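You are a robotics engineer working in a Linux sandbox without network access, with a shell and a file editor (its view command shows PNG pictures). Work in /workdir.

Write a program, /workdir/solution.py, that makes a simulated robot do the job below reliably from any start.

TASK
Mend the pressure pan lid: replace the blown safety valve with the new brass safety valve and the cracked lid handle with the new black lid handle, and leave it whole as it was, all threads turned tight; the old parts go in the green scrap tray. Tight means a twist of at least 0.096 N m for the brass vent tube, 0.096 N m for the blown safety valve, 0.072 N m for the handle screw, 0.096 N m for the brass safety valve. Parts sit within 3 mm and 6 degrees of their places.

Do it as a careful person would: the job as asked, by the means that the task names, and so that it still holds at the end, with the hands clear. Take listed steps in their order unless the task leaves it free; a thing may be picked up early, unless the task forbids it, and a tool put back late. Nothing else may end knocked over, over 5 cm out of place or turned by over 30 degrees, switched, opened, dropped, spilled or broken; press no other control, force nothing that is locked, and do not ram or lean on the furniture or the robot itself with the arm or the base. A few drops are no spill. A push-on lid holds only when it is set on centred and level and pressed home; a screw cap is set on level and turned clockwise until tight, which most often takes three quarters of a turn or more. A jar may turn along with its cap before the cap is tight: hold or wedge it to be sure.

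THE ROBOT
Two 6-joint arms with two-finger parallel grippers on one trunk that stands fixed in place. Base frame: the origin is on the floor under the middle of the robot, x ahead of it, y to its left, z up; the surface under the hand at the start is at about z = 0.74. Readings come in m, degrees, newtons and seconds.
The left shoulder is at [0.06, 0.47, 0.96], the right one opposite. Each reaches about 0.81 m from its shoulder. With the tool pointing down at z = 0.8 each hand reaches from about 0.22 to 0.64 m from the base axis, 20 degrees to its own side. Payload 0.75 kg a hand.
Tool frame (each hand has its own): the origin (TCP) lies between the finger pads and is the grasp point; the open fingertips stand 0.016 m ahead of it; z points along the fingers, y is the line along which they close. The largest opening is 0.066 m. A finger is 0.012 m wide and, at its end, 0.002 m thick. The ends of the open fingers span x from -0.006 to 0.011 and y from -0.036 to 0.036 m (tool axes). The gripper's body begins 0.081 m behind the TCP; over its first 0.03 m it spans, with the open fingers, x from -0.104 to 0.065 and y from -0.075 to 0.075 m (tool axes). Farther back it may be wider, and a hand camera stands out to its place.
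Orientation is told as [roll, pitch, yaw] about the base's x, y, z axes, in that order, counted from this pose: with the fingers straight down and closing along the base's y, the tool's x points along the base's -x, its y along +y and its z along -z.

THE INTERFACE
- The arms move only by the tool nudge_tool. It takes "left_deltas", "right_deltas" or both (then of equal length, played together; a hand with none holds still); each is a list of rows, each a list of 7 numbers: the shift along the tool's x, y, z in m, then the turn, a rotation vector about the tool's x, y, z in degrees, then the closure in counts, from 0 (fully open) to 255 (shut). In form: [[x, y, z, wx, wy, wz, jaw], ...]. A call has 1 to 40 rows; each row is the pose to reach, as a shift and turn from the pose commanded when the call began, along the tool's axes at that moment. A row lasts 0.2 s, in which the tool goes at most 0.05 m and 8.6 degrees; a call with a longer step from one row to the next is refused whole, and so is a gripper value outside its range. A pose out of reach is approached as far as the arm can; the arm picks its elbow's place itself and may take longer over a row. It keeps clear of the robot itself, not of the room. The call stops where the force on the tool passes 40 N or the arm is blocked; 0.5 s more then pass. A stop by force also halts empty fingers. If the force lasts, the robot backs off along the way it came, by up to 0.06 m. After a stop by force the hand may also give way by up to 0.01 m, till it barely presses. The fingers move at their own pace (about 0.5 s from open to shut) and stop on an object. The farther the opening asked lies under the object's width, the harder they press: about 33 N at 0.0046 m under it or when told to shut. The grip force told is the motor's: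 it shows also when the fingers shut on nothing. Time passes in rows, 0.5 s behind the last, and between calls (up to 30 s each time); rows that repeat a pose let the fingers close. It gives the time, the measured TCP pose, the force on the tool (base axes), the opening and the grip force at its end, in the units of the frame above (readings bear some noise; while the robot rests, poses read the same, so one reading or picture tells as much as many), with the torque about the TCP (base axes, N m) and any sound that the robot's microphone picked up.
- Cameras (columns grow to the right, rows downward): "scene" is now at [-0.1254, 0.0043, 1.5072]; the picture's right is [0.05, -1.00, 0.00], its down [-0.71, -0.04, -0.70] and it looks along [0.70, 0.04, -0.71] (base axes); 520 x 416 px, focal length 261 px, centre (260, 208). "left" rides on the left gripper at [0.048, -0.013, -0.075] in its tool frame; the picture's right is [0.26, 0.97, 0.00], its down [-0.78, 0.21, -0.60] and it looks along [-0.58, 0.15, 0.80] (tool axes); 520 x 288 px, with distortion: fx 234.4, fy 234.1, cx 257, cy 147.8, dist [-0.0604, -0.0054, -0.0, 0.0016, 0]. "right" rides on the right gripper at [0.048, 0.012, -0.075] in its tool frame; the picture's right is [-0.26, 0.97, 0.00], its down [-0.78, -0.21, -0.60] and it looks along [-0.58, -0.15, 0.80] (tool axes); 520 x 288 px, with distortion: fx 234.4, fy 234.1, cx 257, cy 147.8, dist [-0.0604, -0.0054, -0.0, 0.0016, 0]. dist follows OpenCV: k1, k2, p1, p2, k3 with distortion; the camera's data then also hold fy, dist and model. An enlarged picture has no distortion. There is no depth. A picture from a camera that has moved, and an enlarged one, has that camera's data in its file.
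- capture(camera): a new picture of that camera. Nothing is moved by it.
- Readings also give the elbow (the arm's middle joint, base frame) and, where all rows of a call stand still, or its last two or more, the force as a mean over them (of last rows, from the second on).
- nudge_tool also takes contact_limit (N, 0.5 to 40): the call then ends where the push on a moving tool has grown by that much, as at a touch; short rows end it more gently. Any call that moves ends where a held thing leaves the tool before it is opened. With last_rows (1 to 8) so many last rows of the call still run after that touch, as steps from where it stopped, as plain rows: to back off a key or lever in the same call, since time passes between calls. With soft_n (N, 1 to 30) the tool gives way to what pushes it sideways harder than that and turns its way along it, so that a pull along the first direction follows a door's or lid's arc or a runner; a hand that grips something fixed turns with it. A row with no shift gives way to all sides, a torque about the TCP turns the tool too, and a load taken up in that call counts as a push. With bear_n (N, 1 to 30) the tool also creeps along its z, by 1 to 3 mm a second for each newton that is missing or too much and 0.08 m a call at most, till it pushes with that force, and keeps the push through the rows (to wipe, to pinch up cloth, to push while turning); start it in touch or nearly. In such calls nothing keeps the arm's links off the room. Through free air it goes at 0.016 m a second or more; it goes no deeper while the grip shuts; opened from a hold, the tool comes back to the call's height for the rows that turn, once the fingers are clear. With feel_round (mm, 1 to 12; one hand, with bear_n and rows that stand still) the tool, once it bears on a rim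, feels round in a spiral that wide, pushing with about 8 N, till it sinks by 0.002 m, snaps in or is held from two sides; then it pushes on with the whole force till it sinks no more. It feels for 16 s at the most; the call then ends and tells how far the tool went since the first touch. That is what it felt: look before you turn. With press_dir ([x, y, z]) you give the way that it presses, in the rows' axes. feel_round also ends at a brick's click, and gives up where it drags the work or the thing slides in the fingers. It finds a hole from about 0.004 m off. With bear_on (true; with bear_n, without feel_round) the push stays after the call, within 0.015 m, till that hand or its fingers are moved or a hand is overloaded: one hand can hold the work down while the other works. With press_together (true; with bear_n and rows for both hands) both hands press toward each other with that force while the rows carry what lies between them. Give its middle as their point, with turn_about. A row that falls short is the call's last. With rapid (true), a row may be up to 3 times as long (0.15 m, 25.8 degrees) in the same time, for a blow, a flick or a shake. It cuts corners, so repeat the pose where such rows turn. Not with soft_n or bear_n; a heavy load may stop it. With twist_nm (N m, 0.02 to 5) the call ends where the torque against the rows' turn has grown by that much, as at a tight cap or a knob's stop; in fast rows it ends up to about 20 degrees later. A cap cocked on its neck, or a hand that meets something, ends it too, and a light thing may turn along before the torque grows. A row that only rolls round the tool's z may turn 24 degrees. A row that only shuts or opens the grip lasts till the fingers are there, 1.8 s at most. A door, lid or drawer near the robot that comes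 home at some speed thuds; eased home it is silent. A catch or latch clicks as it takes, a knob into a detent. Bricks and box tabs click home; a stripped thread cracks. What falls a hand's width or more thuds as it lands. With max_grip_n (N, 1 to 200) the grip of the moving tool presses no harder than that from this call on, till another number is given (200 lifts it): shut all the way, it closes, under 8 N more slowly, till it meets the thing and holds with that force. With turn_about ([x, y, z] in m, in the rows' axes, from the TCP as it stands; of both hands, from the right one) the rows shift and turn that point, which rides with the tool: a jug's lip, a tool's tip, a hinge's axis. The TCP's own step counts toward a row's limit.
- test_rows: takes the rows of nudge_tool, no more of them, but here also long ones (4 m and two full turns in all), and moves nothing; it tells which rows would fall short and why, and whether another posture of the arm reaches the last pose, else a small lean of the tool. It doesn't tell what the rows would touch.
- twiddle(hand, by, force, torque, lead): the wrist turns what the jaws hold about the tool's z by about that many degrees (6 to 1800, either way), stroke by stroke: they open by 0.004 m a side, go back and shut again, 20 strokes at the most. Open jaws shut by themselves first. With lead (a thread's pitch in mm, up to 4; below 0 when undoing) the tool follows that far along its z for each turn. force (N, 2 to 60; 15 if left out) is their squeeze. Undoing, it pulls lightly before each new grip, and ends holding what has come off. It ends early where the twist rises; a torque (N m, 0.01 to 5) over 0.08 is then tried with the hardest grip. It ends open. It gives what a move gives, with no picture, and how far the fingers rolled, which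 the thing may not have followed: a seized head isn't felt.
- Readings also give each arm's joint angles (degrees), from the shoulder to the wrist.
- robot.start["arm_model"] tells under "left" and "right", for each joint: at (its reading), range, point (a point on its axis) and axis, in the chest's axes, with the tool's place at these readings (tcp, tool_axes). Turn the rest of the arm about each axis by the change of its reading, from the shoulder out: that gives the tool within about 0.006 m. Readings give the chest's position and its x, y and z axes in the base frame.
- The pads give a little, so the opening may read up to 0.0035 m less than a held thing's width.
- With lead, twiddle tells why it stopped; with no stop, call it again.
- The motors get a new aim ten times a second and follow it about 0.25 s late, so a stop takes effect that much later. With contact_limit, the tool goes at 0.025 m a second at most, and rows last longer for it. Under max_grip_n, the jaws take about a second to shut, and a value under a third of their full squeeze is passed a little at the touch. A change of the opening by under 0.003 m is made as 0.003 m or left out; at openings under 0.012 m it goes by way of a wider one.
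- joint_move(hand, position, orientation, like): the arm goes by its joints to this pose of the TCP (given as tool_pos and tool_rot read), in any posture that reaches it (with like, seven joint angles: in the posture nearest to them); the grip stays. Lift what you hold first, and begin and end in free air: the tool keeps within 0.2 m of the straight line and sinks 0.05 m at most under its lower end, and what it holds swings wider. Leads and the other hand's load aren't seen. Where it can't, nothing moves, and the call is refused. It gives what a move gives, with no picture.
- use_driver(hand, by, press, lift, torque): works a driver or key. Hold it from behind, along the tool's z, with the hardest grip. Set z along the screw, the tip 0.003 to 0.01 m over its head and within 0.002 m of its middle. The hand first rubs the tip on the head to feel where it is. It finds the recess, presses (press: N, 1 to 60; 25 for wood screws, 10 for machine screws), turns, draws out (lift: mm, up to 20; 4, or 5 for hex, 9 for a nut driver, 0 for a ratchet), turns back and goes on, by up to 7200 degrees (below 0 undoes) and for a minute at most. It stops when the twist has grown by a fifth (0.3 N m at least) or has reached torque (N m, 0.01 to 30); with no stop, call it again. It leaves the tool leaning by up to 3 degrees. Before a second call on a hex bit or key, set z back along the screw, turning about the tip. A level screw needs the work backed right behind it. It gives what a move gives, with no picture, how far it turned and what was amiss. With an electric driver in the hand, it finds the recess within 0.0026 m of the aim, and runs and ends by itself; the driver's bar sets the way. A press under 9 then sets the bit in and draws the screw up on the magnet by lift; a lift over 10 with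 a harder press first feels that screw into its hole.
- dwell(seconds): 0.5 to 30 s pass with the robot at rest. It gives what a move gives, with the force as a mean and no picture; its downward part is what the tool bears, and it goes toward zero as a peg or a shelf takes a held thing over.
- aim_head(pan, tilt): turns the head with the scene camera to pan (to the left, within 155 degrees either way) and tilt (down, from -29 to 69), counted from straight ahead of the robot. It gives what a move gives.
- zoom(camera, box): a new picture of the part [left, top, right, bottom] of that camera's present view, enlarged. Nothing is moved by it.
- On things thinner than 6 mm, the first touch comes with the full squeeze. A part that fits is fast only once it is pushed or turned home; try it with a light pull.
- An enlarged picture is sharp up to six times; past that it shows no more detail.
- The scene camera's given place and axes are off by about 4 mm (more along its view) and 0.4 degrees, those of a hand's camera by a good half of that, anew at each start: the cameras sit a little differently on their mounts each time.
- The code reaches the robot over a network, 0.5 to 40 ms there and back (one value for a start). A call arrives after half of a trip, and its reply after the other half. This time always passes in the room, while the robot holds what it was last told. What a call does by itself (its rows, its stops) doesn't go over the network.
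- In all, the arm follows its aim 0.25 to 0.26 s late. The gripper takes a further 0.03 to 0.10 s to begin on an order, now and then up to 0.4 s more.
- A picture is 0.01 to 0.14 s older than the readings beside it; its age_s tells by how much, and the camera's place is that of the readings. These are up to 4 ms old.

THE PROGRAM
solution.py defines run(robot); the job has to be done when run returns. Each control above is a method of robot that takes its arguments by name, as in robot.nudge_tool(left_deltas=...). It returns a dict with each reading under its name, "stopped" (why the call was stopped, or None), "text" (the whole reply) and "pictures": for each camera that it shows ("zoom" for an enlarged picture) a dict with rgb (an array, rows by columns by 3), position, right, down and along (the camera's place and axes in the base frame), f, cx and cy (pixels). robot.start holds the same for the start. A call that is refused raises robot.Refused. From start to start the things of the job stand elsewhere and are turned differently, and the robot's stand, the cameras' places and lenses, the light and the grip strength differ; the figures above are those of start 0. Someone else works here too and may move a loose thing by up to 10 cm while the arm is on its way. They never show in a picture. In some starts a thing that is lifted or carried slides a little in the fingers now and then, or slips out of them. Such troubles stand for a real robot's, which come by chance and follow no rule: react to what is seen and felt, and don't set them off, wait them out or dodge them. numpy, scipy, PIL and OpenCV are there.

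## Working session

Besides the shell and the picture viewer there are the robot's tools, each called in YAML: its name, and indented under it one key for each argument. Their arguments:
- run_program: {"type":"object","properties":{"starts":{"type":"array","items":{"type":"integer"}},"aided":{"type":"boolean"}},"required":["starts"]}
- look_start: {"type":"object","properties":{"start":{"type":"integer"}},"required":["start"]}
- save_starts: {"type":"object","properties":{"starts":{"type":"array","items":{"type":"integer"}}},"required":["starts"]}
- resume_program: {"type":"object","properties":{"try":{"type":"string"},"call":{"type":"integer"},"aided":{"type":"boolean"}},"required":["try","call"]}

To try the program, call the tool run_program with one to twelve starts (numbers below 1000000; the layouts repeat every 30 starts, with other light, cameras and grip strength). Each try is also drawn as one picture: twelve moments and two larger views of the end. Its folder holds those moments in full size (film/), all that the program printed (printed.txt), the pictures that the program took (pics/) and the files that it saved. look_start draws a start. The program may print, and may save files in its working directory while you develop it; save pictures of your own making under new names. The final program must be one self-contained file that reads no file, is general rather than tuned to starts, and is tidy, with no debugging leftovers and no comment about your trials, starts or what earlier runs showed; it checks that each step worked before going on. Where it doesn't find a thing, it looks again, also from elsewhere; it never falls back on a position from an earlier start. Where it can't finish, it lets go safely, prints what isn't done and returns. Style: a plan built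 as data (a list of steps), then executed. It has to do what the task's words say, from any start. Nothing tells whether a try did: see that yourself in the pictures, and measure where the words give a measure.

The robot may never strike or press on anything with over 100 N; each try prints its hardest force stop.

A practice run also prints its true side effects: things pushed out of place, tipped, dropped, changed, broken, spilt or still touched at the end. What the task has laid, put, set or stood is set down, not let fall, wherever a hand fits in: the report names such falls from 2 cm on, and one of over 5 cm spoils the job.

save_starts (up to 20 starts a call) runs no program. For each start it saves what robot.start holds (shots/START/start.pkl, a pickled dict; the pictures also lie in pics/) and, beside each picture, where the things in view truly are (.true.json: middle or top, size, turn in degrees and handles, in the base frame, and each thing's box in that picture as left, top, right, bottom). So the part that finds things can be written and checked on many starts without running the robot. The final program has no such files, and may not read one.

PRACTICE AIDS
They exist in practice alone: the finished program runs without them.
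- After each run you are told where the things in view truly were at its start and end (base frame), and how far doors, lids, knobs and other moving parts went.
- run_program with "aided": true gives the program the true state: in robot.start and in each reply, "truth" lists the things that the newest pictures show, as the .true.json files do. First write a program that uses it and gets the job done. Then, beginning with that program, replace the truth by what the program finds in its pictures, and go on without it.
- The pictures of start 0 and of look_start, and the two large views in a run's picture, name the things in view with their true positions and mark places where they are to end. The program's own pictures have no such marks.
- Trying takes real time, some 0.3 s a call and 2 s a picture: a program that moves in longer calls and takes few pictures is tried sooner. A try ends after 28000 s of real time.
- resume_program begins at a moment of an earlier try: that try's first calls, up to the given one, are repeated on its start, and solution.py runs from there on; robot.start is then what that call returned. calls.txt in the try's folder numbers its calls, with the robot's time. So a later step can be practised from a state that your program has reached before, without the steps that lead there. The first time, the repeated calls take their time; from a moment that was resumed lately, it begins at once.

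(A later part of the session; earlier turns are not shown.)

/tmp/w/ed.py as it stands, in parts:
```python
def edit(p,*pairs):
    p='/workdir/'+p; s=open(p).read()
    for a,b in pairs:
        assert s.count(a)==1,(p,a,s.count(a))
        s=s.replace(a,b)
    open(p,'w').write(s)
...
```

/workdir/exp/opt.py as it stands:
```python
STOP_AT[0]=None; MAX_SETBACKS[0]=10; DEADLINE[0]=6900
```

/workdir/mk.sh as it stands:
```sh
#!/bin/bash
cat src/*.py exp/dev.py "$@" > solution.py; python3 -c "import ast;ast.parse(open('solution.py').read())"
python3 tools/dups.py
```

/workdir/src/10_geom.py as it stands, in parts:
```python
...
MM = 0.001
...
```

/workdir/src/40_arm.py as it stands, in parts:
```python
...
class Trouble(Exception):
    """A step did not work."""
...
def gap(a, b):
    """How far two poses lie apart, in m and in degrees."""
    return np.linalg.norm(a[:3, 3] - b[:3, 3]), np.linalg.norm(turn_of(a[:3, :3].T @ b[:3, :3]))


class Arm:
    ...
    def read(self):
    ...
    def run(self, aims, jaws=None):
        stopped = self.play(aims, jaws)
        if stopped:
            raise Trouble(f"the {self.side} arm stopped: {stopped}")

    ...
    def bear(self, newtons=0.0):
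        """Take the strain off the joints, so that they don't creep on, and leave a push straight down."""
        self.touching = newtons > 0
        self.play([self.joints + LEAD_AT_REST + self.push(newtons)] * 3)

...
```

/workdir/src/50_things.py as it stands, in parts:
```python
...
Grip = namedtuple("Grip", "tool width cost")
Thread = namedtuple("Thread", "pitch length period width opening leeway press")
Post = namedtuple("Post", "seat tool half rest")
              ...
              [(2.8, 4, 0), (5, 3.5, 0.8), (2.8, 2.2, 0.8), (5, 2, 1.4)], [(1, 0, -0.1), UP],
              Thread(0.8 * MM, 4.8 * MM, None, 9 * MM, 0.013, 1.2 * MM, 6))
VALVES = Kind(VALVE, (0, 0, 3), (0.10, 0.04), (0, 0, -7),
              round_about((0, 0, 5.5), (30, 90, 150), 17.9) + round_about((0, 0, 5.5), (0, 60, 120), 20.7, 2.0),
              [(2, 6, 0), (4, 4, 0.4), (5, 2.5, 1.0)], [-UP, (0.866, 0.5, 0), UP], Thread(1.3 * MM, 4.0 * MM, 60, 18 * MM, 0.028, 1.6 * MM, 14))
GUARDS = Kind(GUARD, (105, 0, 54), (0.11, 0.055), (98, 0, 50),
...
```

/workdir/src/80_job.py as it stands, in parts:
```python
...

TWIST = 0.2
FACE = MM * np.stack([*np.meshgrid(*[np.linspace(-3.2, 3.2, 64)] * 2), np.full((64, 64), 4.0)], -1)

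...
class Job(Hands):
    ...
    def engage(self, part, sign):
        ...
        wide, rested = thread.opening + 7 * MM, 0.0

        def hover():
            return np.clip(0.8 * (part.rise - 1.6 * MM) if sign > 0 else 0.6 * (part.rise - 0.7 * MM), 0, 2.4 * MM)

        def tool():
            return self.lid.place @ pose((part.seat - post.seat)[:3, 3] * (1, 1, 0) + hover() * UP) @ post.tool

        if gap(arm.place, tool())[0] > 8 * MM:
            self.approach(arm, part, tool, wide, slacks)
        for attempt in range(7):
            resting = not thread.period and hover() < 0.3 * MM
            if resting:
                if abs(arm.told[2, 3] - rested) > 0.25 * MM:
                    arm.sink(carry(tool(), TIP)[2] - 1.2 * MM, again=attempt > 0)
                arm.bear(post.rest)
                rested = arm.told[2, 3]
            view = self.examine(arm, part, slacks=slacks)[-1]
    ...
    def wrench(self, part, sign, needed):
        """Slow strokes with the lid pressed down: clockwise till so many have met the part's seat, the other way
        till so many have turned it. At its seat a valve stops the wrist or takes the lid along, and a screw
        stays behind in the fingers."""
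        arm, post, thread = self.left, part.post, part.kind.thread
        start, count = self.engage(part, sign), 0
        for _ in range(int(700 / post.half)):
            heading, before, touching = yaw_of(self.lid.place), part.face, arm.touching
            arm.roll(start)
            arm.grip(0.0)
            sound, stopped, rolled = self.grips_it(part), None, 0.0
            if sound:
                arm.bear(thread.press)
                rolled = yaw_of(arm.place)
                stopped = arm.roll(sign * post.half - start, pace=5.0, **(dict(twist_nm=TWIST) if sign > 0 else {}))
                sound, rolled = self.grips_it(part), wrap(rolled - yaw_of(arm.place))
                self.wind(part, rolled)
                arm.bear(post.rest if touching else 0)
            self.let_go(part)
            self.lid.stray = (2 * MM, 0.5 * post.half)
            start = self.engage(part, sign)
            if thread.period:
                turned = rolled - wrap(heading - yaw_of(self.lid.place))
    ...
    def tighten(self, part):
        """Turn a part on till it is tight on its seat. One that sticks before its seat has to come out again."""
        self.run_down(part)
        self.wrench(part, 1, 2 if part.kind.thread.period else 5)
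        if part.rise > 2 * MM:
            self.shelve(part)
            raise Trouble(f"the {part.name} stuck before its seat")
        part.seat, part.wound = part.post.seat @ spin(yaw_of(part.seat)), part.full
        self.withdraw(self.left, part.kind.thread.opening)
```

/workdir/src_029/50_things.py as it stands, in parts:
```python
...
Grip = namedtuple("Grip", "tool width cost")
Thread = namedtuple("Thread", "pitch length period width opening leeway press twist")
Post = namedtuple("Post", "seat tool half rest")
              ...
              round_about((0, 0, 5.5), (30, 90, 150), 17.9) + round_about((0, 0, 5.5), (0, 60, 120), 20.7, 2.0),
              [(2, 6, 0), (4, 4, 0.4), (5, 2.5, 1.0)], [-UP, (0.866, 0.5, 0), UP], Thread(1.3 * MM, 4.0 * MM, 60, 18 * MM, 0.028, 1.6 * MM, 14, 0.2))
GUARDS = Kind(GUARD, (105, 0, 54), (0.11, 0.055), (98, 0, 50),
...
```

run_program:
  starts: [0,1,2,3,4,5,6,7,8,9,11,15]
  aided: true

```text
start 0: the program ran to its end; ended at 655 s after 510 calls; force stops 0; side effects: handle guard is still touched; picture: runs/037_start0/film.png
truly, at the start (base frame, m): pressure pan lid middle [0.438, 0.129, 0.76], turned -87.0 degrees; black lid handle middle [0.442, 0.469, 0.773], turned -2.0 degrees; steel hand guard middle [0.442, 0.041, 0.801], turned -87.0 degrees; small whistle weight middle [0.437, 0.14, 0.802], turned -87.0 degrees; handle screw middle [0.441, 0.055, 0.785], turned -87.0 degrees; cracked lid handle middle [0.444, -0.003, 0.769], turned -87.0 degrees; scrap tray top [0.463, -0.25, 0.744], turned -79.0 degrees; green scrap tray middle [0.463, -0.25, 0.755], turned -79.0 degrees; cross screwdriver middle [0.437, 0.343, 0.759], turned -2.0 degrees; repair tray middle [0.44, 0.405, 0.76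], turned -92.0 degrees
truly, at the end (base frame, m): pressure pan lid middle [0.391, 0.164, 0.76], turned -102.0 degrees; black lid handle middle [0.442, 0.469, 0.773], turned -2.0 degrees; steel hand guard middle [0.373, 0.077, 0.801], turned -102.0 degrees; small whistle weight middle [0.394, 0.175, 0.802], turned -102.0 degrees; handle screw middle [0.376, 0.091, 0.785], turned -101.0 degrees; handle screw middle [0.371, 0.067, 0.785], turned -122.0 degrees; cracked lid handle middle [0.364, 0.034, 0.768], turned -102.0 degrees; scrap tray top [0.463, -0.25, 0.744], turned -79.0 degrees; cross screwdriver middle [0.437, 0.343, 0.759], turned -2.0 degrees; green scrap tray middle [0.463, -0.25, 0.755], turned -79.0 degrees; repair tray middle [0.44, 0.405, 0.76], turned -92.0 degrees; pan lid leaflet middle [0.758, 0.094, 0.873], turned -84.0 degrees
outer screw A:0 A:1 A:4 B:3 B:1 B:-5 B:-42 B:-81 B:-118 C4:-82 C4:-47 C4:-11 C4:-5 C4!-6 C6:1 C6!2 C8!3 C10:4 C10:7 C12:8 C12:9 D:12 D:12 D:13 E:14 E:20 F:20
halted; real 2315

start 1: the program ran to its end; ended at 705 s after 554 calls; force stops 0; side effects: handle guard is still touched; picture: runs/037_start1/film.png
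truly, at the start (base frame, m): pressure pan lid middle [0.484, 0.082, 0.76], turned -119.0 degrees; black lid handle middle [0.471, 0.443, 0.773], turned 7.0 degrees; steel hand guard middle [0.441, 0.005, 0.801], turned -119.0 degrees; small whistle weight middle [0.489, 0.092, 0.802], turned -119.0 degrees; cracked lid handle middle [0.419, -0.034, 0.769], turned -119.0 degrees; scrap tray top [0.469, -0.243, 0.744], turned -87.0 degrees; green scrap tray middle [0.469, -0.243, 0.755], turned -87.0 degrees; cross screwdriver middle [0.486, 0.317, 0.759], turned 7.0 degrees
truly, at the end (base frame, m): pressure pan lid middle [0.458, 0.138, 0.761], turned -127.0 degrees; black lid handle middle [0.471, 0.443, 0.773], turned 7.0 degrees; steel hand guard middle [0.405, 0.067, 0.801], turned -127.0 degrees; brass vent tube middle [0.465, 0.147, 0.787], turned -127.0 degrees; small whistle weight middle [0.465, 0.147, 0.802], turned -127.0 degrees; handle screw middle [0.414, 0.078, 0.785], turned -126.0 degrees; handle screw middle [0.399, 0.059, 0.785], turned -161.0 degrees; cracked lid handle middle [0.379, 0.032, 0.769], turned -127.0 degrees; scrap tray top [0.469, -0.243, 0.744], turned -87.0 degrees; cross screwdriver middle [0.486, 0.317, 0.759], turned 7.0 degrees; green scrap tray middle [0.469, -0.243, 0.755], turned -87.0 degrees; repair tray middle [0.479, 0.379, 0.76], turned -83.0 degrees; pan lid leaflet middle [0.825, 0.055, 0.873], turned -89.0 degrees
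outer screw A:9 A:11 A:12 B:10 B:8 B:8 B:7 B:6 B:5 C4!6 C6!13 C8:20 C8:23 C10:26 C10:27 C12:29 C12:30 D:31 D:31 D:32 E:33 E:34 F:34
halted; real 2441

start 2: the program ran to its end; ended at 109 s after 76 calls; force stops 0; side effects: cracked handle is still touched; picture: runs/037_start2/film.png
truly, at the start (base frame, m): pressure pan lid middle [0.449, 0.103, 0.76], turned -117.0 degrees; black lid handle middle [0.456, 0.473, 0.773], turned -3.0 degrees; steel hand guard middle [0.408, 0.025, 0.801], turned -117.0 degrees; small whistle weight middle [0.454, 0.114, 0.802], turned -117.0 degrees; brass safety valve middle [0.266, 0.32, 0.749], turned 134.0 degrees; handle screw middle [0.415, 0.037, 0.785], turned -117.0 degrees; handle screw middle [0.404, 0.016, 0.785], turned -117.0 degrees; blown safety valve middle [0.433, 0.073, 0.779], turned -117.0 degrees; cracked lid handle middle [0.388, -0.014, 0.769], turned -117.0 degrees; scrap tray top [0.442, -0.237, 0.744], turned -82.0 degrees; cross screwdriver middle [0.45, 0.346, 0.759], turned -3.0 degrees; repair tray middle [0.453, 0.408, 0.76], turned -93.0 degrees; green scrap tray middle [0.442, -0.237, 0.755], turned -82.0 degrees
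truly, at the end (base frame, m): pressure pan lid middle [0.427, 0.136, 0.761], turned -127.0 degrees; black lid handle middle [0.456, 0.473, 0.773], turned -3.0 degrees; steel hand guard middle [0.374, 0.065, 0.801], turned -127.0 degrees; brass vent tube middle [0.434, 0.145, 0.787], turned -127.0 degrees; small whistle weight middle [0.434, 0.145, 0.802], turned -127.0 degrees; brass safety valve middle [0.266, 0.32, 0.749], turned 134.0 degrees; handle screw middle [0.382, 0.076, 0.785], turned -127.0 degrees; handle screw middle [0.368, 0.057, 0.785], turned -127.0 degrees; cracked lid handle middle [0.347, 0.029, 0.769], turned -127.0 degrees; scrap tray top [0.442, -0.237, 0.744], turned -82.0 degrees; cross screwdriver middle [0.45, 0.346, 0.759], turned -3.0 degrees; green scrap tray middle [0.442, -0.237, 0.755], turned -82.0 degrees; repair tray middle [0.453, 0.408, 0.76], turned -93.0 degrees; pan lid leaflet middle [0.773, 0.088, 0.873], turned -93.0 degrees
CRASH n call
           ~~~~~~~~~~~~^^
Refused: the rows must be a list of 1 to 40 entries

start 3: the program ran to its end; ended at 625 s after 518 calls; force stops 0; side effects: handle guard is still touched; picture: runs/037_start3/film.png
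truly, at the start (base frame, m): pressure pan lid middle [0.43, 0.115, 0.76], turned -57.0 degrees; black lid handle middle [0.455, 0.471, 0.773], turned -4.0 degrees; steel hand guard middle [0.478, 0.04, 0.801], turned -57.0 degrees; small whistle weight middle [0.424, 0.125, 0.802], turned -57.0 degrees; brass safety valve middle [0.409, 0.578, 0.749], turned 77.0 degrees; handle screw middle [0.47, 0.052, 0.785], turned -57.0 degrees; cracked lid handle middle [0.501, 0.003, 0.769], turned -57.0 degrees; scrap tray top [0.433, -0.207, 0.744], turned -91.0 degrees; cross screwdriver middle [0.446, 0.344, 0.759], turned -4.0 degrees; repair tray middle [0.45, 0.406, 0.76], turned -94.0 degrees; green scrap tray middle [0.433, -0.207, 0.755], turned -91.0 degrees; pan lid leaflet middle [0.749, 0.076, 0.873], turned -86.0 degrees
truly, at the end (base frame, m): pressure pan lid middle [0.376, 0.172, 0.761], turned -72.0 degrees; black lid handle middle [0.455, 0.471, 0.773], turned -4.0 degrees; steel hand guard middle [0.403, 0.088, 0.801], turned -72.0 degrees; small whistle weight middle [0.372, 0.183, 0.802], turned -72.0 degrees; handle screw middle [0.399, 0.102, 0.785], turned -72.0 degrees; handle screw middle [0.406, 0.079, 0.785], turned -95.0 degrees; cracked lid handle middle [0.416, 0.046, 0.768], turned -72.0 degrees; scrap tray top [0.433, -0.207, 0.744], turned -91.0 degrees; cross screwdriver middle [0.446, 0.344, 0.759], turned -4.0 degrees; green scrap tray middle [0.433, -0.207, 0.755], turned -91.0 degrees; pan lid leaflet middle [0.749, 0.076, 0.873], turned -86.0 degrees; repair tray middle [0.45, 0.406, 0.76], turned -94.0 degrees
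outer screw A:1 A:2 A:10 B:9 B:8 B:7 B:7 B:6 B:5 C4!5 C6!6 C8!6 C10:7 C10:10 C12:10 C12:12 D:13 D:13 D:15 E:21 E:22 F:23
halted; real 2176

start 4: the program ran to its end; ended at 723 s after 544 calls; force stops 0; side effects: handle guard is still touched; picture: runs/037_start4/film.png
truly, at the start (base frame, m): pressure pan lid middle [0.443, 0.066, 0.76], turned -122.0 degrees; black lid handle middle [0.512, 0.435, 0.773], turned 2.0 degrees; steel hand guard middle [0.396, -0.009, 0.801], turned -122.0 degrees; small whistle weight middle [0.449, 0.076, 0.802], turned -122.0 degrees; brass safety valve middle [0.37, 0.379, 0.753], turned -92.0 degrees; handle screw middle [0.403, 0.003, 0.785], turned -122.0 degrees; handle screw middle [0.391, -0.017, 0.785], turned -122.0 degrees; cracked lid handle middle [0.373, -0.046, 0.769], turned -122.0 degrees; scrap tray top [0.53, -0.251, 0.744], turned -89.0 degrees; green scrap tray middle [0.53, -0.251, 0.755], turned -89.0 degrees; cross screwdriver middle [0.517, 0.308, 0.759], turned 2.0 degrees
truly, at the end (base frame, m): pressure pan lid middle [0.409, 0.123, 0.76], turned -110.0 degrees; black lid handle middle [0.512, 0.435, 0.773], turned 2.0 degrees; steel hand guard middle [0.379, 0.04, 0.801], turned -110.0 degrees; brass vent tube middle [0.413, 0.134, 0.787], turned -110.0 degrees; small whistle weight middle [0.413, 0.134, 0.802], turned -110.0 degrees; handle screw middle [0.384, 0.053, 0.785], turned -109.0 degrees; handle screw middle [0.376, 0.031, 0.785], turned -127.0 degrees; cracked lid handle middle [0.364, -0.001, 0.768], turned -110.0 degrees; scrap tray top [0.53, -0.251, 0.744], turned -89.0 degrees; cross screwdriver middle [0.517, 0.308, 0.759], turned 2.0 degrees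; green scrap tray middle [0.53, -0.251, 0.755], turned -89.0 degrees; repair tray middle [0.514, 0.37, 0.76], turned -88.0 degrees; pan lid leaflet middle [0.814, -0.001, 0.873], turned -86.0 degrees
outer screw A:1 A:2 A:3 B:-31 B:-71 B:-108 B:-140 C4:-100 C4:-68 C4:-34 C4:-7 C4!-6 C6!-6 C8:-2 C8:0 C10:2 C10:4 C12:6 C12:8 D:7 D:9 D:10 E:12 E:19 F:17
halted; real 2422

start 5: the program ran to its end; ended at 741 s after 622 calls; force stops 0; side effects: handle guard is still touched; picture: runs/037_start5/film.png
truly, at the start (base frame, m): pressure pan lid middle [0.421, 0.212, 0.76], turned -87.0 degrees; black lid handle middle [0.46, 0.572, 0.773], turned -2.0 degrees; steel hand guard middle [0.425, 0.124, 0.801], turned -87.0 degrees; brass vent tube middle [0.42, 0.224, 0.787], turned -87.0 degrees; small whistle weight middle [0.42, 0.224, 0.802], turned -87.0 degrees; brass safety valve middle [0.311, 0.43, 0.753], turned -100.0 degrees; handle screw middle [0.424, 0.138, 0.785], turned -87.0 degrees; handle screw middle [0.425, 0.114, 0.785], turned -87.0 degrees; blown safety valve middle [0.422, 0.178, 0.779], turned -87.0 degrees; cracked lid handle middle [0.427, 0.08, 0.769], turned -87.0 degrees; scrap tray top [0.437, -0.151, 0.744], turned -87.0 degrees; green scrap tray middle [0.437, -0.151, 0.755], turned -87.0 degrees; cross screwdriver middle [0.456, 0.445, 0.759], turned -2.0 degrees; repair tray middle [0.458, 0.507, 0.76], turned -92.0 degrees
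truly, at the end (base frame, m): pressure pan lid middle [0.421, 0.218, 0.76], turned -87.0 degrees; black lid handle middle [0.46, 0.572, 0.773], turned -2.0 degrees; steel hand guard middle [0.425, 0.129, 0.801], turned -87.0 degrees; small whistle weight middle [0.421, 0.229, 0.802], turned -87.0 degrees; brass safety valve middle [0.311, 0.43, 0.753], turned -100.0 degrees; handle screw middle [0.425, 0.143, 0.785], turned -87.0 degrees; handle screw middle [0.426, 0.119, 0.785], turned -106.0 degrees; cracked lid handle middle [0.427, 0.085, 0.768], turned -87.0 degrees; scrap tray top [0.437, -0.151, 0.744], turned -87.0 degrees; green scrap tray middle [0.437, -0.151, 0.755], turned -87.0 degrees; cross screwdriver middle [0.456, 0.445, 0.759], turned -2.0 degrees; pan lid leaflet middle [0.782, 0.138, 0.873], turned -95.0 degrees; repair tray middle [0.458, 0.507, 0.76], turned -92.0 degrees
outer screw A:2 A:3 A:3 B:-31 B:-69 B:-107 B:-138 C4:-100 C4:-59 C4:-20 C4:-5 C4!-2 C6:2 C6!2 C8:5 C8!6 C10!12 C12:15 C12:16 D:18 D:20 D:21 E:24 E:26 F:19
halted; real 2540

start 6: the program ran to its end; ended at 733 s after 574 calls; force stops 0; side effects: handle guard is still touched; picture: runs/037_start6/film.png
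truly, at the start (base frame, m): pressure pan lid middle [0.467, 0.08, 0.76], turned -109.0 degrees; black lid handle middle [0.429, 0.436, 0.773], turned 6.0 degrees; steel hand guard middle [0.438, -0.003, 0.801], turned -109.0 degrees; small whistle weight middle [0.471, 0.091, 0.802], turned -109.0 degrees; brass safety valve middle [0.304, 0.38, 0.753], turned 146.0 degrees; cracked lid handle middle [0.424, -0.045, 0.769], turned -109.0 degrees; scrap tray top [0.426, -0.296, 0.744], turned -94.0 degrees; cross screwdriver middle [0.443, 0.309, 0.759], turned 6.0 degrees; green scrap tray middle [0.426, -0.296, 0.755], turned -94.0 degrees
truly, at the end (base frame, m): pressure pan lid middle [0.418, 0.122, 0.761], turned -121.0 degrees; black lid handle middle [0.429, 0.436, 0.773], turned 6.0 degrees; steel hand guard middle [0.372, 0.046, 0.801], turned -121.0 degrees; brass vent tube middle [0.424, 0.132, 0.787], turned -121.0 degrees; small whistle weight middle [0.424, 0.132, 0.802], turned -121.0 degrees; handle screw middle [0.379, 0.058, 0.785], turned -121.0 degrees; handle screw middle [0.367, 0.038, 0.785], turned -144.0 degrees; cracked lid handle middle [0.349, 0.009, 0.768], turned -121.0 degrees; scrap tray top [0.426, -0.296, 0.744], turned -94.0 degrees; cross screwdriver middle [0.443, 0.309, 0.759], turned 6.0 degrees; green scrap tray middle [0.426, -0.296, 0.755], turned -94.0 degrees; repair tray middle [0.437, 0.371, 0.76], turned -84.0 degrees; pan lid leaflet middle [0.744, 0.014, 0.873], turned -89.0 degrees
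outer screw A:6 A:10 A:10 B:8 B:7 B:5 B:5 B:-11 B:-45 C4:-9 C4!-3 C6:-1 C6:0 C8:2 C8:5 C10:6 C10:8 C12:11 C12:15 D:16 D:17 D:19 E:19 E:22 F:23
halted; real 2413

start 7: the program ran to its end; ended at 812 s after 639 calls; force stops 0; side effects: none; picture: runs/037_start7/film.png
truly, at the start (base frame, m): pressure pan lid middle [0.421, 0.051, 0.76], turned -119.0 degrees; black lid handle middle [0.399, 0.408, 0.773], turned 0.0 degrees; steel hand guard middle [0.378, -0.026, 0.801], turned -119.0 degrees; small whistle weight middle [0.426, 0.061, 0.802], turned -119.0 degrees; brass safety valve middle [0.404, 0.475, 0.749], turned -7.0 degrees; handle screw middle [0.385, -0.014, 0.785], turned -119.0 degrees; handle screw middle [0.373, -0.035, 0.785], turned -119.0 degrees; cracked lid handle middle [0.357, -0.065, 0.769], turned -119.0 degrees; scrap tray top [0.425, -0.293, 0.744], turned -90.0 degrees; green scrap tray middle [0.425, -0.293, 0.755], turned -90.0 degrees; cross screwdriver middle [0.399, 0.281, 0.759], turned 0.0 degrees; repair tray middle [0.399, 0.343, 0.76], turned -90.0 degrees
truly, at the end (base frame, m): pressure pan lid middle [0.396, 0.098, 0.76], turned -134.0 degrees; black lid handle middle [0.399, 0.408, 0.773], turned 0.0 degrees; steel hand guard middle [0.335, 0.034, 0.801], turned -134.0 degrees; brass vent tube middle [0.404, 0.106, 0.787], turned -134.0 degrees; small whistle weight middle [0.404, 0.106, 0.802], turned -134.0 degrees; handle screw middle [0.344, 0.044, 0.785], turned -133.0 degrees; handle screw middle [0.328, 0.027, 0.785], turned 152.0 degrees; cracked lid handle middle [0.304, 0.002, 0.769], turned -134.0 degrees; scrap tray top [0.425, -0.293, 0.744], turned -90.0 degrees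; cross screwdriver middle [0.399, 0.281, 0.759], turned 0.0 degrees; repair tray middle [0.399, 0.343, 0.76], turned -90.0 degrees; green scrap tray middle [0.425, -0.293, 0.755], turned -90.0 degrees; pan lid leaflet middle [0.728, 0.012, 0.873], turned -90.0 degrees
outer screw A:3 A:3 A:4 B:-20 B:-52 B:-86 B:-125 C4:-92 C4:-54 C4:-15 C4!-7 C6:3 C6!6 C8:7 C8!8 C10!17 C12:20 C12:23 D:42 D:43 D:49 E:72 E:75 F:74
halted; real 2677

start 8: the program ran to its end; ended at 481 s after 363 calls; force stops 0; side effects: handle guard is still touched; picture: runs/037_start8/film.png
truly, at the start (base frame, m): pressure pan lid middle [0.406, 0.211, 0.76], turned -65.0 degrees; black lid handle middle [0.442, 0.571, 0.773], turned 6.0 degrees; steel hand guard middle [0.443, 0.131, 0.801], turned -65.0 degrees; brass vent tube middle [0.401, 0.222, 0.787], turned -65.0 degrees; small whistle weight middle [0.401, 0.222, 0.802], turned -65.0 degrees; brass safety valve middle [0.464, 0.425, 0.758], turned -126.0 degrees; handle screw middle [0.438, 0.144, 0.785], turned -65.0 degrees; handle screw middle [0.448, 0.122, 0.785], turned -65.0 degrees; blown safety valve middle [0.421, 0.18, 0.779], turned -65.0 degrees; cracked lid handle middle [0.462, 0.091, 0.769], turned -65.0 degrees; scrap tray top [0.472, -0.132, 0.744], turned -90.0 degrees; green scrap tray middle [0.472, -0.132, 0.755], turned -90.0 degrees; cross screwdriver middle [0.454, 0.444, 0.759], turned 5.0 degrees; repair tray middle [0.449, 0.506, 0.76], turned -85.0 degrees
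truly, at the end (base frame, m): pressure pan lid middle [0.405, 0.214, 0.76], turned -64.0 degrees; black lid handle middle [0.442, 0.571, 0.773], turned 6.0 degrees; steel hand guard middle [0.443, 0.134, 0.801], turned -64.0 degrees; small whistle weight middle [0.4, 0.224, 0.802], turned -64.0 degrees; handle screw middle [0.437, 0.147, 0.785], turned -64.0 degrees; handle screw middle [0.447, 0.125, 0.785], turned -82.0 degrees; cracked lid handle middle [0.462, 0.094, 0.768], turned -64.0 degrees; scrap tray top [0.472, -0.132, 0.744], turned -90.0 degrees; green scrap tray middle [0.472, -0.132, 0.755], turned -90.0 degrees; pan lid leaflet middle [0.765, 0.172, 0.873], turned -97.0 degrees; cross screwdriver middle [0.454, 0.444, 0.759], turned 5.0 degrees; repair tray middle [0.449, 0.506, 0.76], turned -85.0 degrees
outer screw A:2 A:9 A:11 B:10 B:9 B:7 B:5 B:4 B:3 C4!2 C6!3 C8!4 C10:5 C10:7 C12:8 C12:11 D:12 D:13 D:15 E:21 E:24 F:18
halted; real 1891

start 9: the program ran to its end; ended at 537 s after 431 calls; force stops 0; side effects: none; picture: runs/037_start9/film.png
truly, at the start (base frame, m): pressure pan lid middle [0.471, 0.181, 0.76], turned -70.0 degrees; black lid handle middle [0.499, 0.513, 0.773], turned -1.0 degrees; steel hand guard middle [0.502, 0.098, 0.801], turned -70.0 degrees; brass vent tube middle [0.467, 0.192, 0.787], turned -70.0 degrees; small whistle weight middle [0.467, 0.192, 0.802], turned -70.0 degrees; brass safety valve middle [0.447, 0.574, 0.749], turned 134.0 degrees; blown safety valve middle [0.483, 0.149, 0.779], turned -70.0 degrees; cracked lid handle middle [0.517, 0.057, 0.769], turned -70.0 degrees; scrap tray top [0.487, -0.151, 0.744], turned -90.0 degrees; green scrap tray middle [0.487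, -0.151, 0.755], turned -90.0 degrees; cross screwdriver middle [0.498, 0.386, 0.759], turned -1.0 degrees; repair tray middle [0.499, 0.448, 0.76], turned -91.0 degrees
truly, at the end (base frame, m): pressure pan lid middle [0.408, 0.195, 0.76], turned -95.0 degrees; black lid handle middle [0.499, 0.513, 0.773], turned -1.0 degrees; steel hand guard middle [0.399, 0.106, 0.801], turned -95.0 degrees; small whistle weight middle [0.409, 0.206, 0.802], turned -95.0 degrees; handle screw middle [0.401, 0.12, 0.785], turned -105.0 degrees; handle screw middle [0.398, 0.096, 0.785], turned -95.0 degrees; cracked lid handle middle [0.395, 0.063, 0.769], turned -95.0 degrees; scrap tray top [0.487, -0.151, 0.744], turned -90.0 degrees; cross screwdriver middle [0.498, 0.386, 0.759], turned -1.0 degrees; green scrap tray middle [0.487, -0.151, 0.755], turned -90.0 degrees; repair tray middle [0.499, 0.448, 0.76], turned -91.0 degrees; pan lid leaflet middle [0.808, 0.135, 0.873], turned -100.0 degrees
inner screw A:19 A:20 A:21 B:11 B:-25 B:-63 B:-101 B:-138 C4:-99 C4:-61 C4:-23 C4!-8 C6!-4 C8!-2 C10!0 C12:3 C12:5 D:5 D:6 D:7 E:8 E:8 F:10
halted; real 1342

start 11: the program ran to its end; ended at 623 s after 466 calls; force stops 0; side effects: none; picture: runs/037_start11/film.png
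truly, at the start (base frame, m): pressure pan lid middle [0.473, 0.154, 0.76], turned -97.0 degrees; black lid handle middle [0.539, 0.519, 0.773], turned 1.0 degrees; steel hand guard middle [0.463, 0.066, 0.801], turned -97.0 degrees; small whistle weight middle [0.475, 0.166, 0.802], turned -97.0 degrees; cracked lid handle middle [0.458, 0.023, 0.769], turned -97.0 degrees; scrap tray top [0.545, -0.19, 0.744], turned -90.0 degrees; green scrap tray middle [0.545, -0.19, 0.755], turned -90.0 degrees
truly, at the end (base frame, m): pressure pan lid middle [0.466, 0.182, 0.76], turned -118.0 degrees; black lid handle middle [0.539, 0.519, 0.773], turned 1.0 degrees; steel hand guard middle [0.424, 0.104, 0.801], turned -118.0 degrees; brass vent tube middle [0.471, 0.192, 0.787], turned -118.0 degrees; small whistle weight middle [0.471, 0.192, 0.802], turned -118.0 degrees; handle screw middle [0.431, 0.116, 0.785], turned -131.0 degrees; handle screw middle [0.419, 0.095, 0.785], turned -118.0 degrees; cracked lid handle middle [0.403, 0.065, 0.769], turned -118.0 degrees; scrap tray top [0.545, -0.19, 0.744], turned -90.0 degrees; cross screwdriver middle [0.542, 0.392, 0.759], turned 1.0 degrees; green scrap tray middle [0.545, -0.19, 0.755], turned -90.0 degrees; repair tray middle [0.541, 0.454, 0.76], turned -89.0 degrees; pan lid leaflet middle [0.855, 0.107, 0.873], turned -84.0 degrees
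inner screw A:2 A:3 A:5 B:4 B:-34 B:-72 B:-109 B:-147 C4:-108 C4:-71 C4:-34 C4!-13 C6!-4 C8!-2 C10:2 C10:5 C12:8 C12:9 D:10 D:10 D:11 E:11 E:12 F:13
halted; real 1493

start 15: the program ran to its end; ended at 621 s after 505 calls; force stops 0; side effects: none; picture: runs/037_start15/film.png
truly, at the start (base frame, m): pressure pan lid middle [0.492, 0.209, 0.76], turned -109.0 degrees; black lid handle middle [0.495, 0.565, 0.773], turned 0.0 degrees; steel hand guard middle [0.463, 0.125, 0.801], turned -109.0 degrees; small whistle weight middle [0.496, 0.219, 0.802], turned -109.0 degrees; brass safety valve middle [0.312, 0.443, 0.749], turned -148.0 degrees; handle screw middle [0.468, 0.138, 0.785], turned -109.0 degrees; handle screw middle [0.46, 0.116, 0.785], turned -109.0 degrees; blown safety valve middle [0.481, 0.176, 0.779], turned -109.0 degrees; cracked lid handle middle [0.448, 0.084, 0.769], turned -109.0 degrees; scrap tray top [0.504, -0.139, 0.744], turned -84.0 degrees; cross screwdriver middle [0.495, 0.438, 0.759], turned 0.0 degrees; green scrap tray middle [0.504, -0.139, 0.755], turned -84.0 degrees; repair tray middle [0.495, 0.5, 0.76], turned -90.0 degrees
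truly, at the end (base frame, m): pressure pan lid middle [0.488, 0.211, 0.76], turned -114.0 degrees; black lid handle middle [0.495, 0.565, 0.773], turned 0.0 degrees; steel hand guard middle [0.452, 0.13, 0.801], turned -114.0 degrees; small whistle weight middle [0.493, 0.222, 0.802], turned -114.0 degrees; brass safety valve middle [0.312, 0.443, 0.749], turned -148.0 degrees; handle screw middle [0.457, 0.143, 0.785], turned -132.0 degrees; handle screw middle [0.447, 0.121, 0.785], turned -114.0 degrees; cracked lid handle middle [0.433, 0.09, 0.769], turned -114.0 degrees; scrap tray top [0.504, -0.139, 0.744], turned -84.0 degrees; green scrap tray middle [0.504, -0.139, 0.755], turned -84.0 degrees; cross screwdriver middle [0.495, 0.438, 0.759], turned 0.0 degrees; pan lid leaflet middle [0.808, 0.137, 0.873], turned -98.0 degrees; repair tray middle [0.495, 0.5, 0.76], turned -90.0 degrees
inner screw A:4 A:6 A:7 B:6 B:6 B:-24 B:-62 B:-100 B:-137 C4:-99 C4:-61 C4:-23 C4!-15 C6:0 C6!2 C8:5 C8!5 C10:8 C10:10 C12:13 C12:14 D:15 D:15 D:16 E:16 E:17 F:18
halted; real 1543
```

```bash
cd /workdir; grep -h SOUND runs/037_*/log.txt | cut -c1-150 | sort | uniq -c | head; grep XX runs/037_start7/log.txt | cut -d' ' -f5-; echo; grep XX runs/037_start9/log.txt | cut -d' ' -f5- | tail -13; tail -32 runs/037_start2/log.txt | cut -c1-200
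```

```text
A: turned 3 total 3 rolled 36 T 0.007 0.105 op 7.4 7.4 Fz 3.5
A: turned 0 total 3 rolled 37 T -0.038 0.062 op 7.4 7.4 Fz 6.9
A: turned 1 total 4 rolled 37 T -0.064 0.113 op 7.4 7.4 Fz 3.0
B: turned -24 total -20 rolled -37 T -0.049 -0.063 op 7.4 7.7 Fz 6.7
B: turned -32 total -52 rolled -38 T -0.050 -0.016 op 7.4 7.7 Fz 3.7
B: turned -34 total -86 rolled -38 T 0.046 -0.074 op 7.4 7.4 Fz 6.0
B: turned -39 total -125 rolled -38 T -0.010 -0.025 op 7.4 7.4 Fz 5.4
C4: turned 33 total -92 rolled 37 T 0.024 -0.017 op 7.0 7.4 Fz 1.9
C4: turned 38 total -54 rolled 37 T 0.004 0.080 op 7.4 7.4 Fz 2.8
C4: turned 39 total -15 rolled 37 T -0.098 0.077 op 7.4 7.4 Fz 2.7
C4! turned 8 total -7 rolled 13 T -0.013 -0.015 op 7.7 7.7 Fz -1.7
C6: turned 10 total 3 rolled 38 T 0.029 0.122 op 7.4 7.4 Fz 4.2
C6! turned 3 total 6 rolled 5 T -0.031 -0.040 op 7.4 7.4 Fz -1.9
C8: turned 1 total 7 rolled 38 T 0.014 0.005 op 7.0 7.4 Fz 4.1
C8! turned 1 total 8 rolled 8 T 0.019 -0.052 op 7.4 7.4 Fz -0.4
C10! turned 9 total 17 rolled 13 T 0.008 -0.025 op 7.4 7.4 Fz -1.9
C12: turned 3 total 20 rolled 37 T -0.016 0.094 op 7.4 7.7 Fz 0.5
C12: turned 3 total 23 rolled 37 T -0.043 0.064 op 7.4 7.7 Fz 0.7
D: turned 19 total 42 rolled 37 T -0.056 0.080 op 7.4 7.4 Fz 3.8
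D: turned 1 total 43 rolled 38 T 0.042 0.031 op 7.4 7.4 Fz 1.8
D: turned 6 total 49 rolled 37 T 0.004 0.082 op 7.4 7.4 Fz 5.9
E: turned 23 total 72 rolled 37 T 0.003 0.075 op 7.4 7.4 Fz 10.0
E: turned 3 total 75 rolled 37 T -0.052 0.122 op 7.7 7.4 Fz 7.9
F: turned -1 total 74 

C4: turned 38 total -23 rolled 37 T -0.030 0.000 op 7.5 7.5 Fz 0.2
C4! turned 15 total -8 rolled 15 T 0.011 -0.090 op 7.8 7.8 Fz 0.4
C6! turned 4 total -4 rolled 16 T -0.042 -0.109 op 7.7 7.7 Fz 0.4
C8! turned 2 total -2 rolled 4 T -0.051 -0.081 op 7.4 7.4 Fz -0.4
C10! turned 2 total 0 rolled 6 T -0.001 -0.070 op 7.4 7.4 Fz 0.3
C12: turned 3 total 3 rolled 37 T -0.050 0.030 op 7.5 7.4 Fz 2.9
C12: turned 2 total 5 rolled 37 T 0.039 0.110 op 7.3 7.4 Fz 3.9
D: turned 0 total 5 rolled 37 T 0.049 0.059 op 7.3 7.4 Fz 6.7
D: turned 1 total 6 rolled 37 T -0.049 0.094 op 7.2 7.4 Fz 0.4
D: turned 1 total 7 rolled 37 T 0.044 0.075 op 7.4 7.4 Fz 2.1
E: turned 1 total 8 rolled 37 T -0.046 0.085 op 7.4 7.4 Fz 10.1
E: turned 0 total 8 rolled 37 T -0.034 0.034 op 7.4 7.5 Fz 8.1
F: turned 2 total 10 
    n=N(); out=f(s,*a,**k); P(*fmt(s,out,N()-n,*a,**k)); return out
               ~^^^^^^^^^^
  File "solution.py", line 847, in settle
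    self.step(chosen, 0.9 * step)
    ~~~~~~~~~^^^^^^^^^^^^^^^^^^^^
  File "solution.py", line 824, in step
    self.run([aim + way * min(row / rows, 1) for row in range(rows + 2)])
    ~~~~~~~~^^^^^^^^^^^^^^^^^^^^^^^^^^^^^^^^^^^^^^^^^^^^^^^^^^^^^^^^^^^^^
  File "solution.py", line 781, in run
    stopped = self.play(aims, jaws)
  File "solution.py", line 772, in play
    stopped = self.link.call("nudge_tool", **rows, **options)["stopped"]
              ~~~~~~~~~~~~~~^^^^^^^^^^^^^^^^^^^^^^^^^^^^^^^^^
  File "solution.py", line 2407, in _spy
    try: r=_call(s,control,**k)
           ~~~~~^^^^^^^^^^^^^^^
  File "solution.py", line 599, in call
    reply = getattr(self.robot, control)(**arguments)
           ~~~~~~~~~~~~^^
Refused: the rows must be a list of 1 to 40 entries

#75 >>> CRASH n call
           ~~~~~~~~~~~~^^
Refused: the rows must be a list of 1 to 40 entries
```

```bash
cd /workdir && grep -v '^ *File\|^    [a-z~]*[=( ]\|^ *[~^]' runs/037_start2/log.txt | cut -c1-220 | tail -22; grep -n "File" runs/037_start2/log.txt | cut -c1-100
```

```text
#66     bear 0 xyz [379.   65.7 771. ] F [ 2.9 -3.5 -2.5]
#67     grip l 0.044 44.7 0.1
#68     plumb off -1.9 F [ 3.2 -3.5 -4.7]
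#70   sight l lid 0.74 n1366 w0 [ 0.   1.1 -0.1  0.  -0.   0.1] offs [ 0.8  0.6 -1.  -3.   1.   1.1] at 435 142 y-125.9 TRUE 427 133 760 y-126 t0 4.0s
#70     sink 0 left -4.0 xyz [379.2  66.8 787.2] F [ 3.2 -3.5 -4.7]
#71     bear 0 xyz [379.2  66.8 786.9] F [ 4.5 -5.2 -1.6]
#73   sight l lid 0.78 n1156 w0 [ 0.1  0.1 -0.1  0.1  0.  -0.1] offs [ 0.8  0.6 -1.  -3.   1.1  1.1] at 435 142 y-126.0 TRUE 427 133 760 y-126 t0 4.0s
#73   refit l inner screw 0.77 n187 w0 moved [-0.1 -0.1  0.   0.3 -0.3  0. ] on lid [85.8 -0.2 52. ] y0 t0 TRUE 384 72 785 y-126 t0
#74     grip l 0.02 29.7 29.9
#75     plumb off -8.4 F [ 3.6 -3.5 -6.9]
#75 REFUSED nudge_tool the rows must be a list of 1 to 40 entries
#75 Traceback (most recent call last):
    job.engage(part,1); last=[rel(job,part)]; total=[0.0]; out=[]
    arm.settle(shift(0, 0, 3 * MM) @ tool())
    self.step(chosen, 0.9 * step)
    self.run([aim + way * min(row / rows, 1) for row in range(rows + 2)])
    try: r=_call(s,control,**k)
Refused: the rows must be a list of 1 to 40 entries

#75 >>> CRASH n call
Refused: the rows must be a list of 1 to 40 entries

54:  File "solution.py", line 2530, in run
57:  File "solution.py", line 2571, in extra
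60:  File "solution.py", line 2466, in g
63:  File "solution.py", line 2203, in engage
66:  File "solution.py", line 2466, in g
69:  File "solution.py", line 847, in settle
72:  File "solution.py", line 824, in step
75:  File "solution.py", line 781, in run
77:  File "solution.py", line 772, in play
80:  File "solution.py", line 2407, in _spy
83:  File "solution.py", line 599, in call
```

View /workdir/runs/037_start2/film.png

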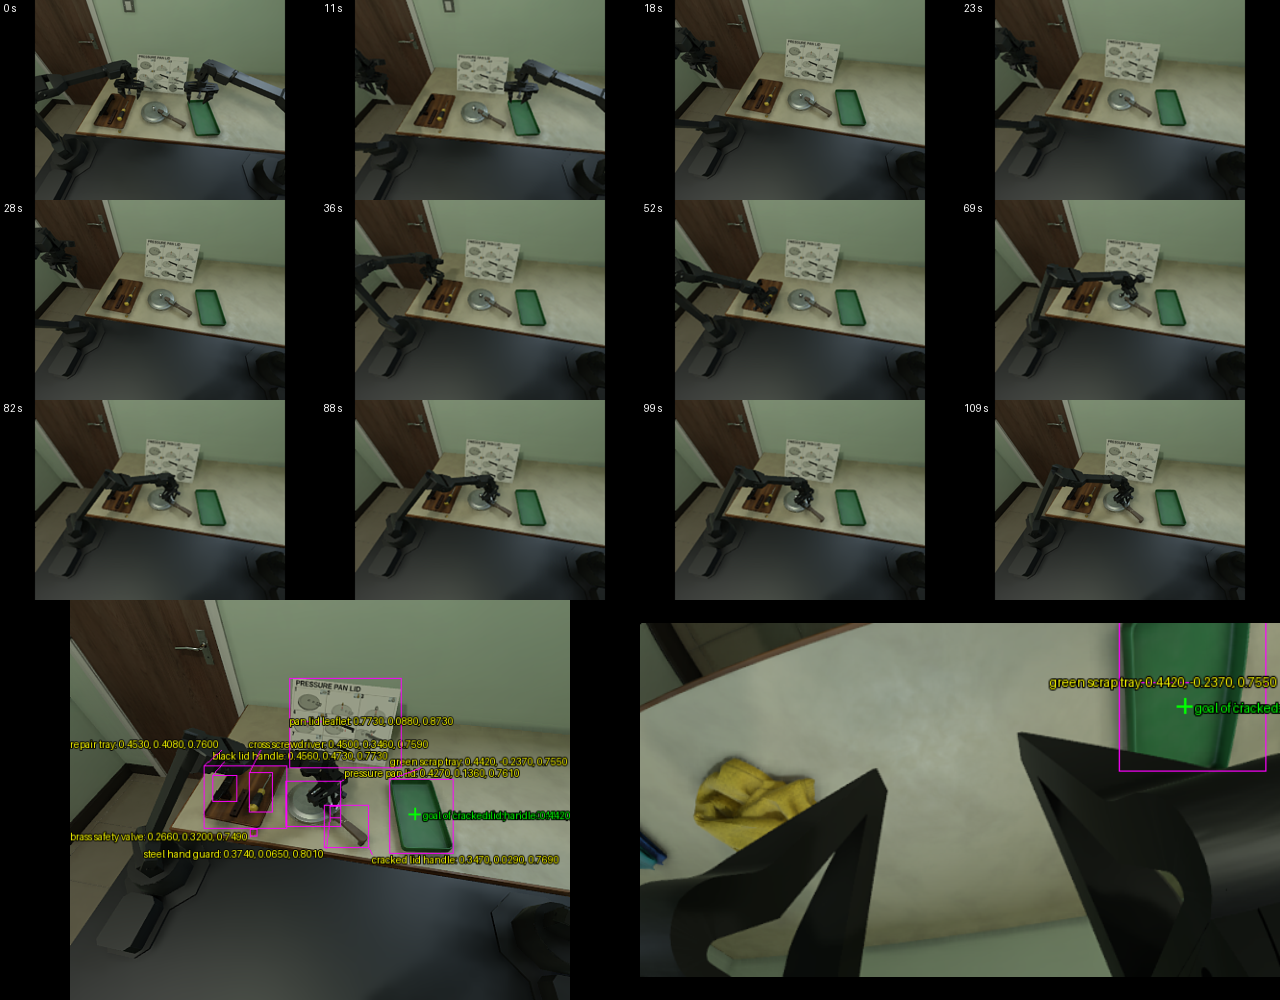

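```bash
cd /workdir && grep -h SOUND runs/0[23]*/log.txt | cut -d' ' -f2- | cut -c1-120 | sort | uniq -c | sort -rn | head -5; python3 - <<'EOF'
exec(open('/tmp/w/ed.py').read())
edit('src/80_job.py',
 ("TWIST = 0.2\n",""),
 ("        if gap(arm.place, tool())[0] > 8 * MM:\n","        if np.greater(gap(arm.place, tool()), (8 * MM, 15)).any():\n"),
 ("dict(twist_nm=TWIST)","dict(twist_nm=thread.twist)"),
 ("        for _ in range(int(700 / post.half)):\n","        for stroke in range(int(700 / post.half)):\n"),
 ("arm.bear(thread.press)","arm.bear(thread.press + (min(stroke, 6) if sign < 0 else 0))"),
 ("self.wrench(part, 1, 2 if part.kind.thread.period else 5)","self.wrench(part, 1, 2 if part.kind.thread.period else 4)"))
edit('src/50_things.py',("opening leeway press","opening leeway press twist"),("1.2 * MM, 6))","1.2 * MM, 6, 0.13))"),("1.6 * MM, 14))","1.6 * MM, 14, 0.2))"))
edit('src/40_arm.py',("        self.run([aim + way * min(row / rows, 1) for row in range(rows + 2)])","        if rows > 30:\n            raise Trouble(f\"the {self.side} hand is far from where it should be\")\n        self.run([aim + way * min(row / rows, 1) for row in range(rows + 2)])"))
EOF
echo 'STOP_AT[0]=None; MAX_SETBACKS[0]=10; DEADLINE[0]=8800' > exp/opt.py; ./mk.sh exp/watch.py exp/opt.py && python3 tools/mockdev.py 5 | tail -3
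```

```text
      3 SOUND ['heard: thud']
      2 SOUND ['heard: thud, thud']
dups [] overridden by dev ['find_any', 'fit', 'run', 'sameness']
dup methods []
left: [] real 52
```

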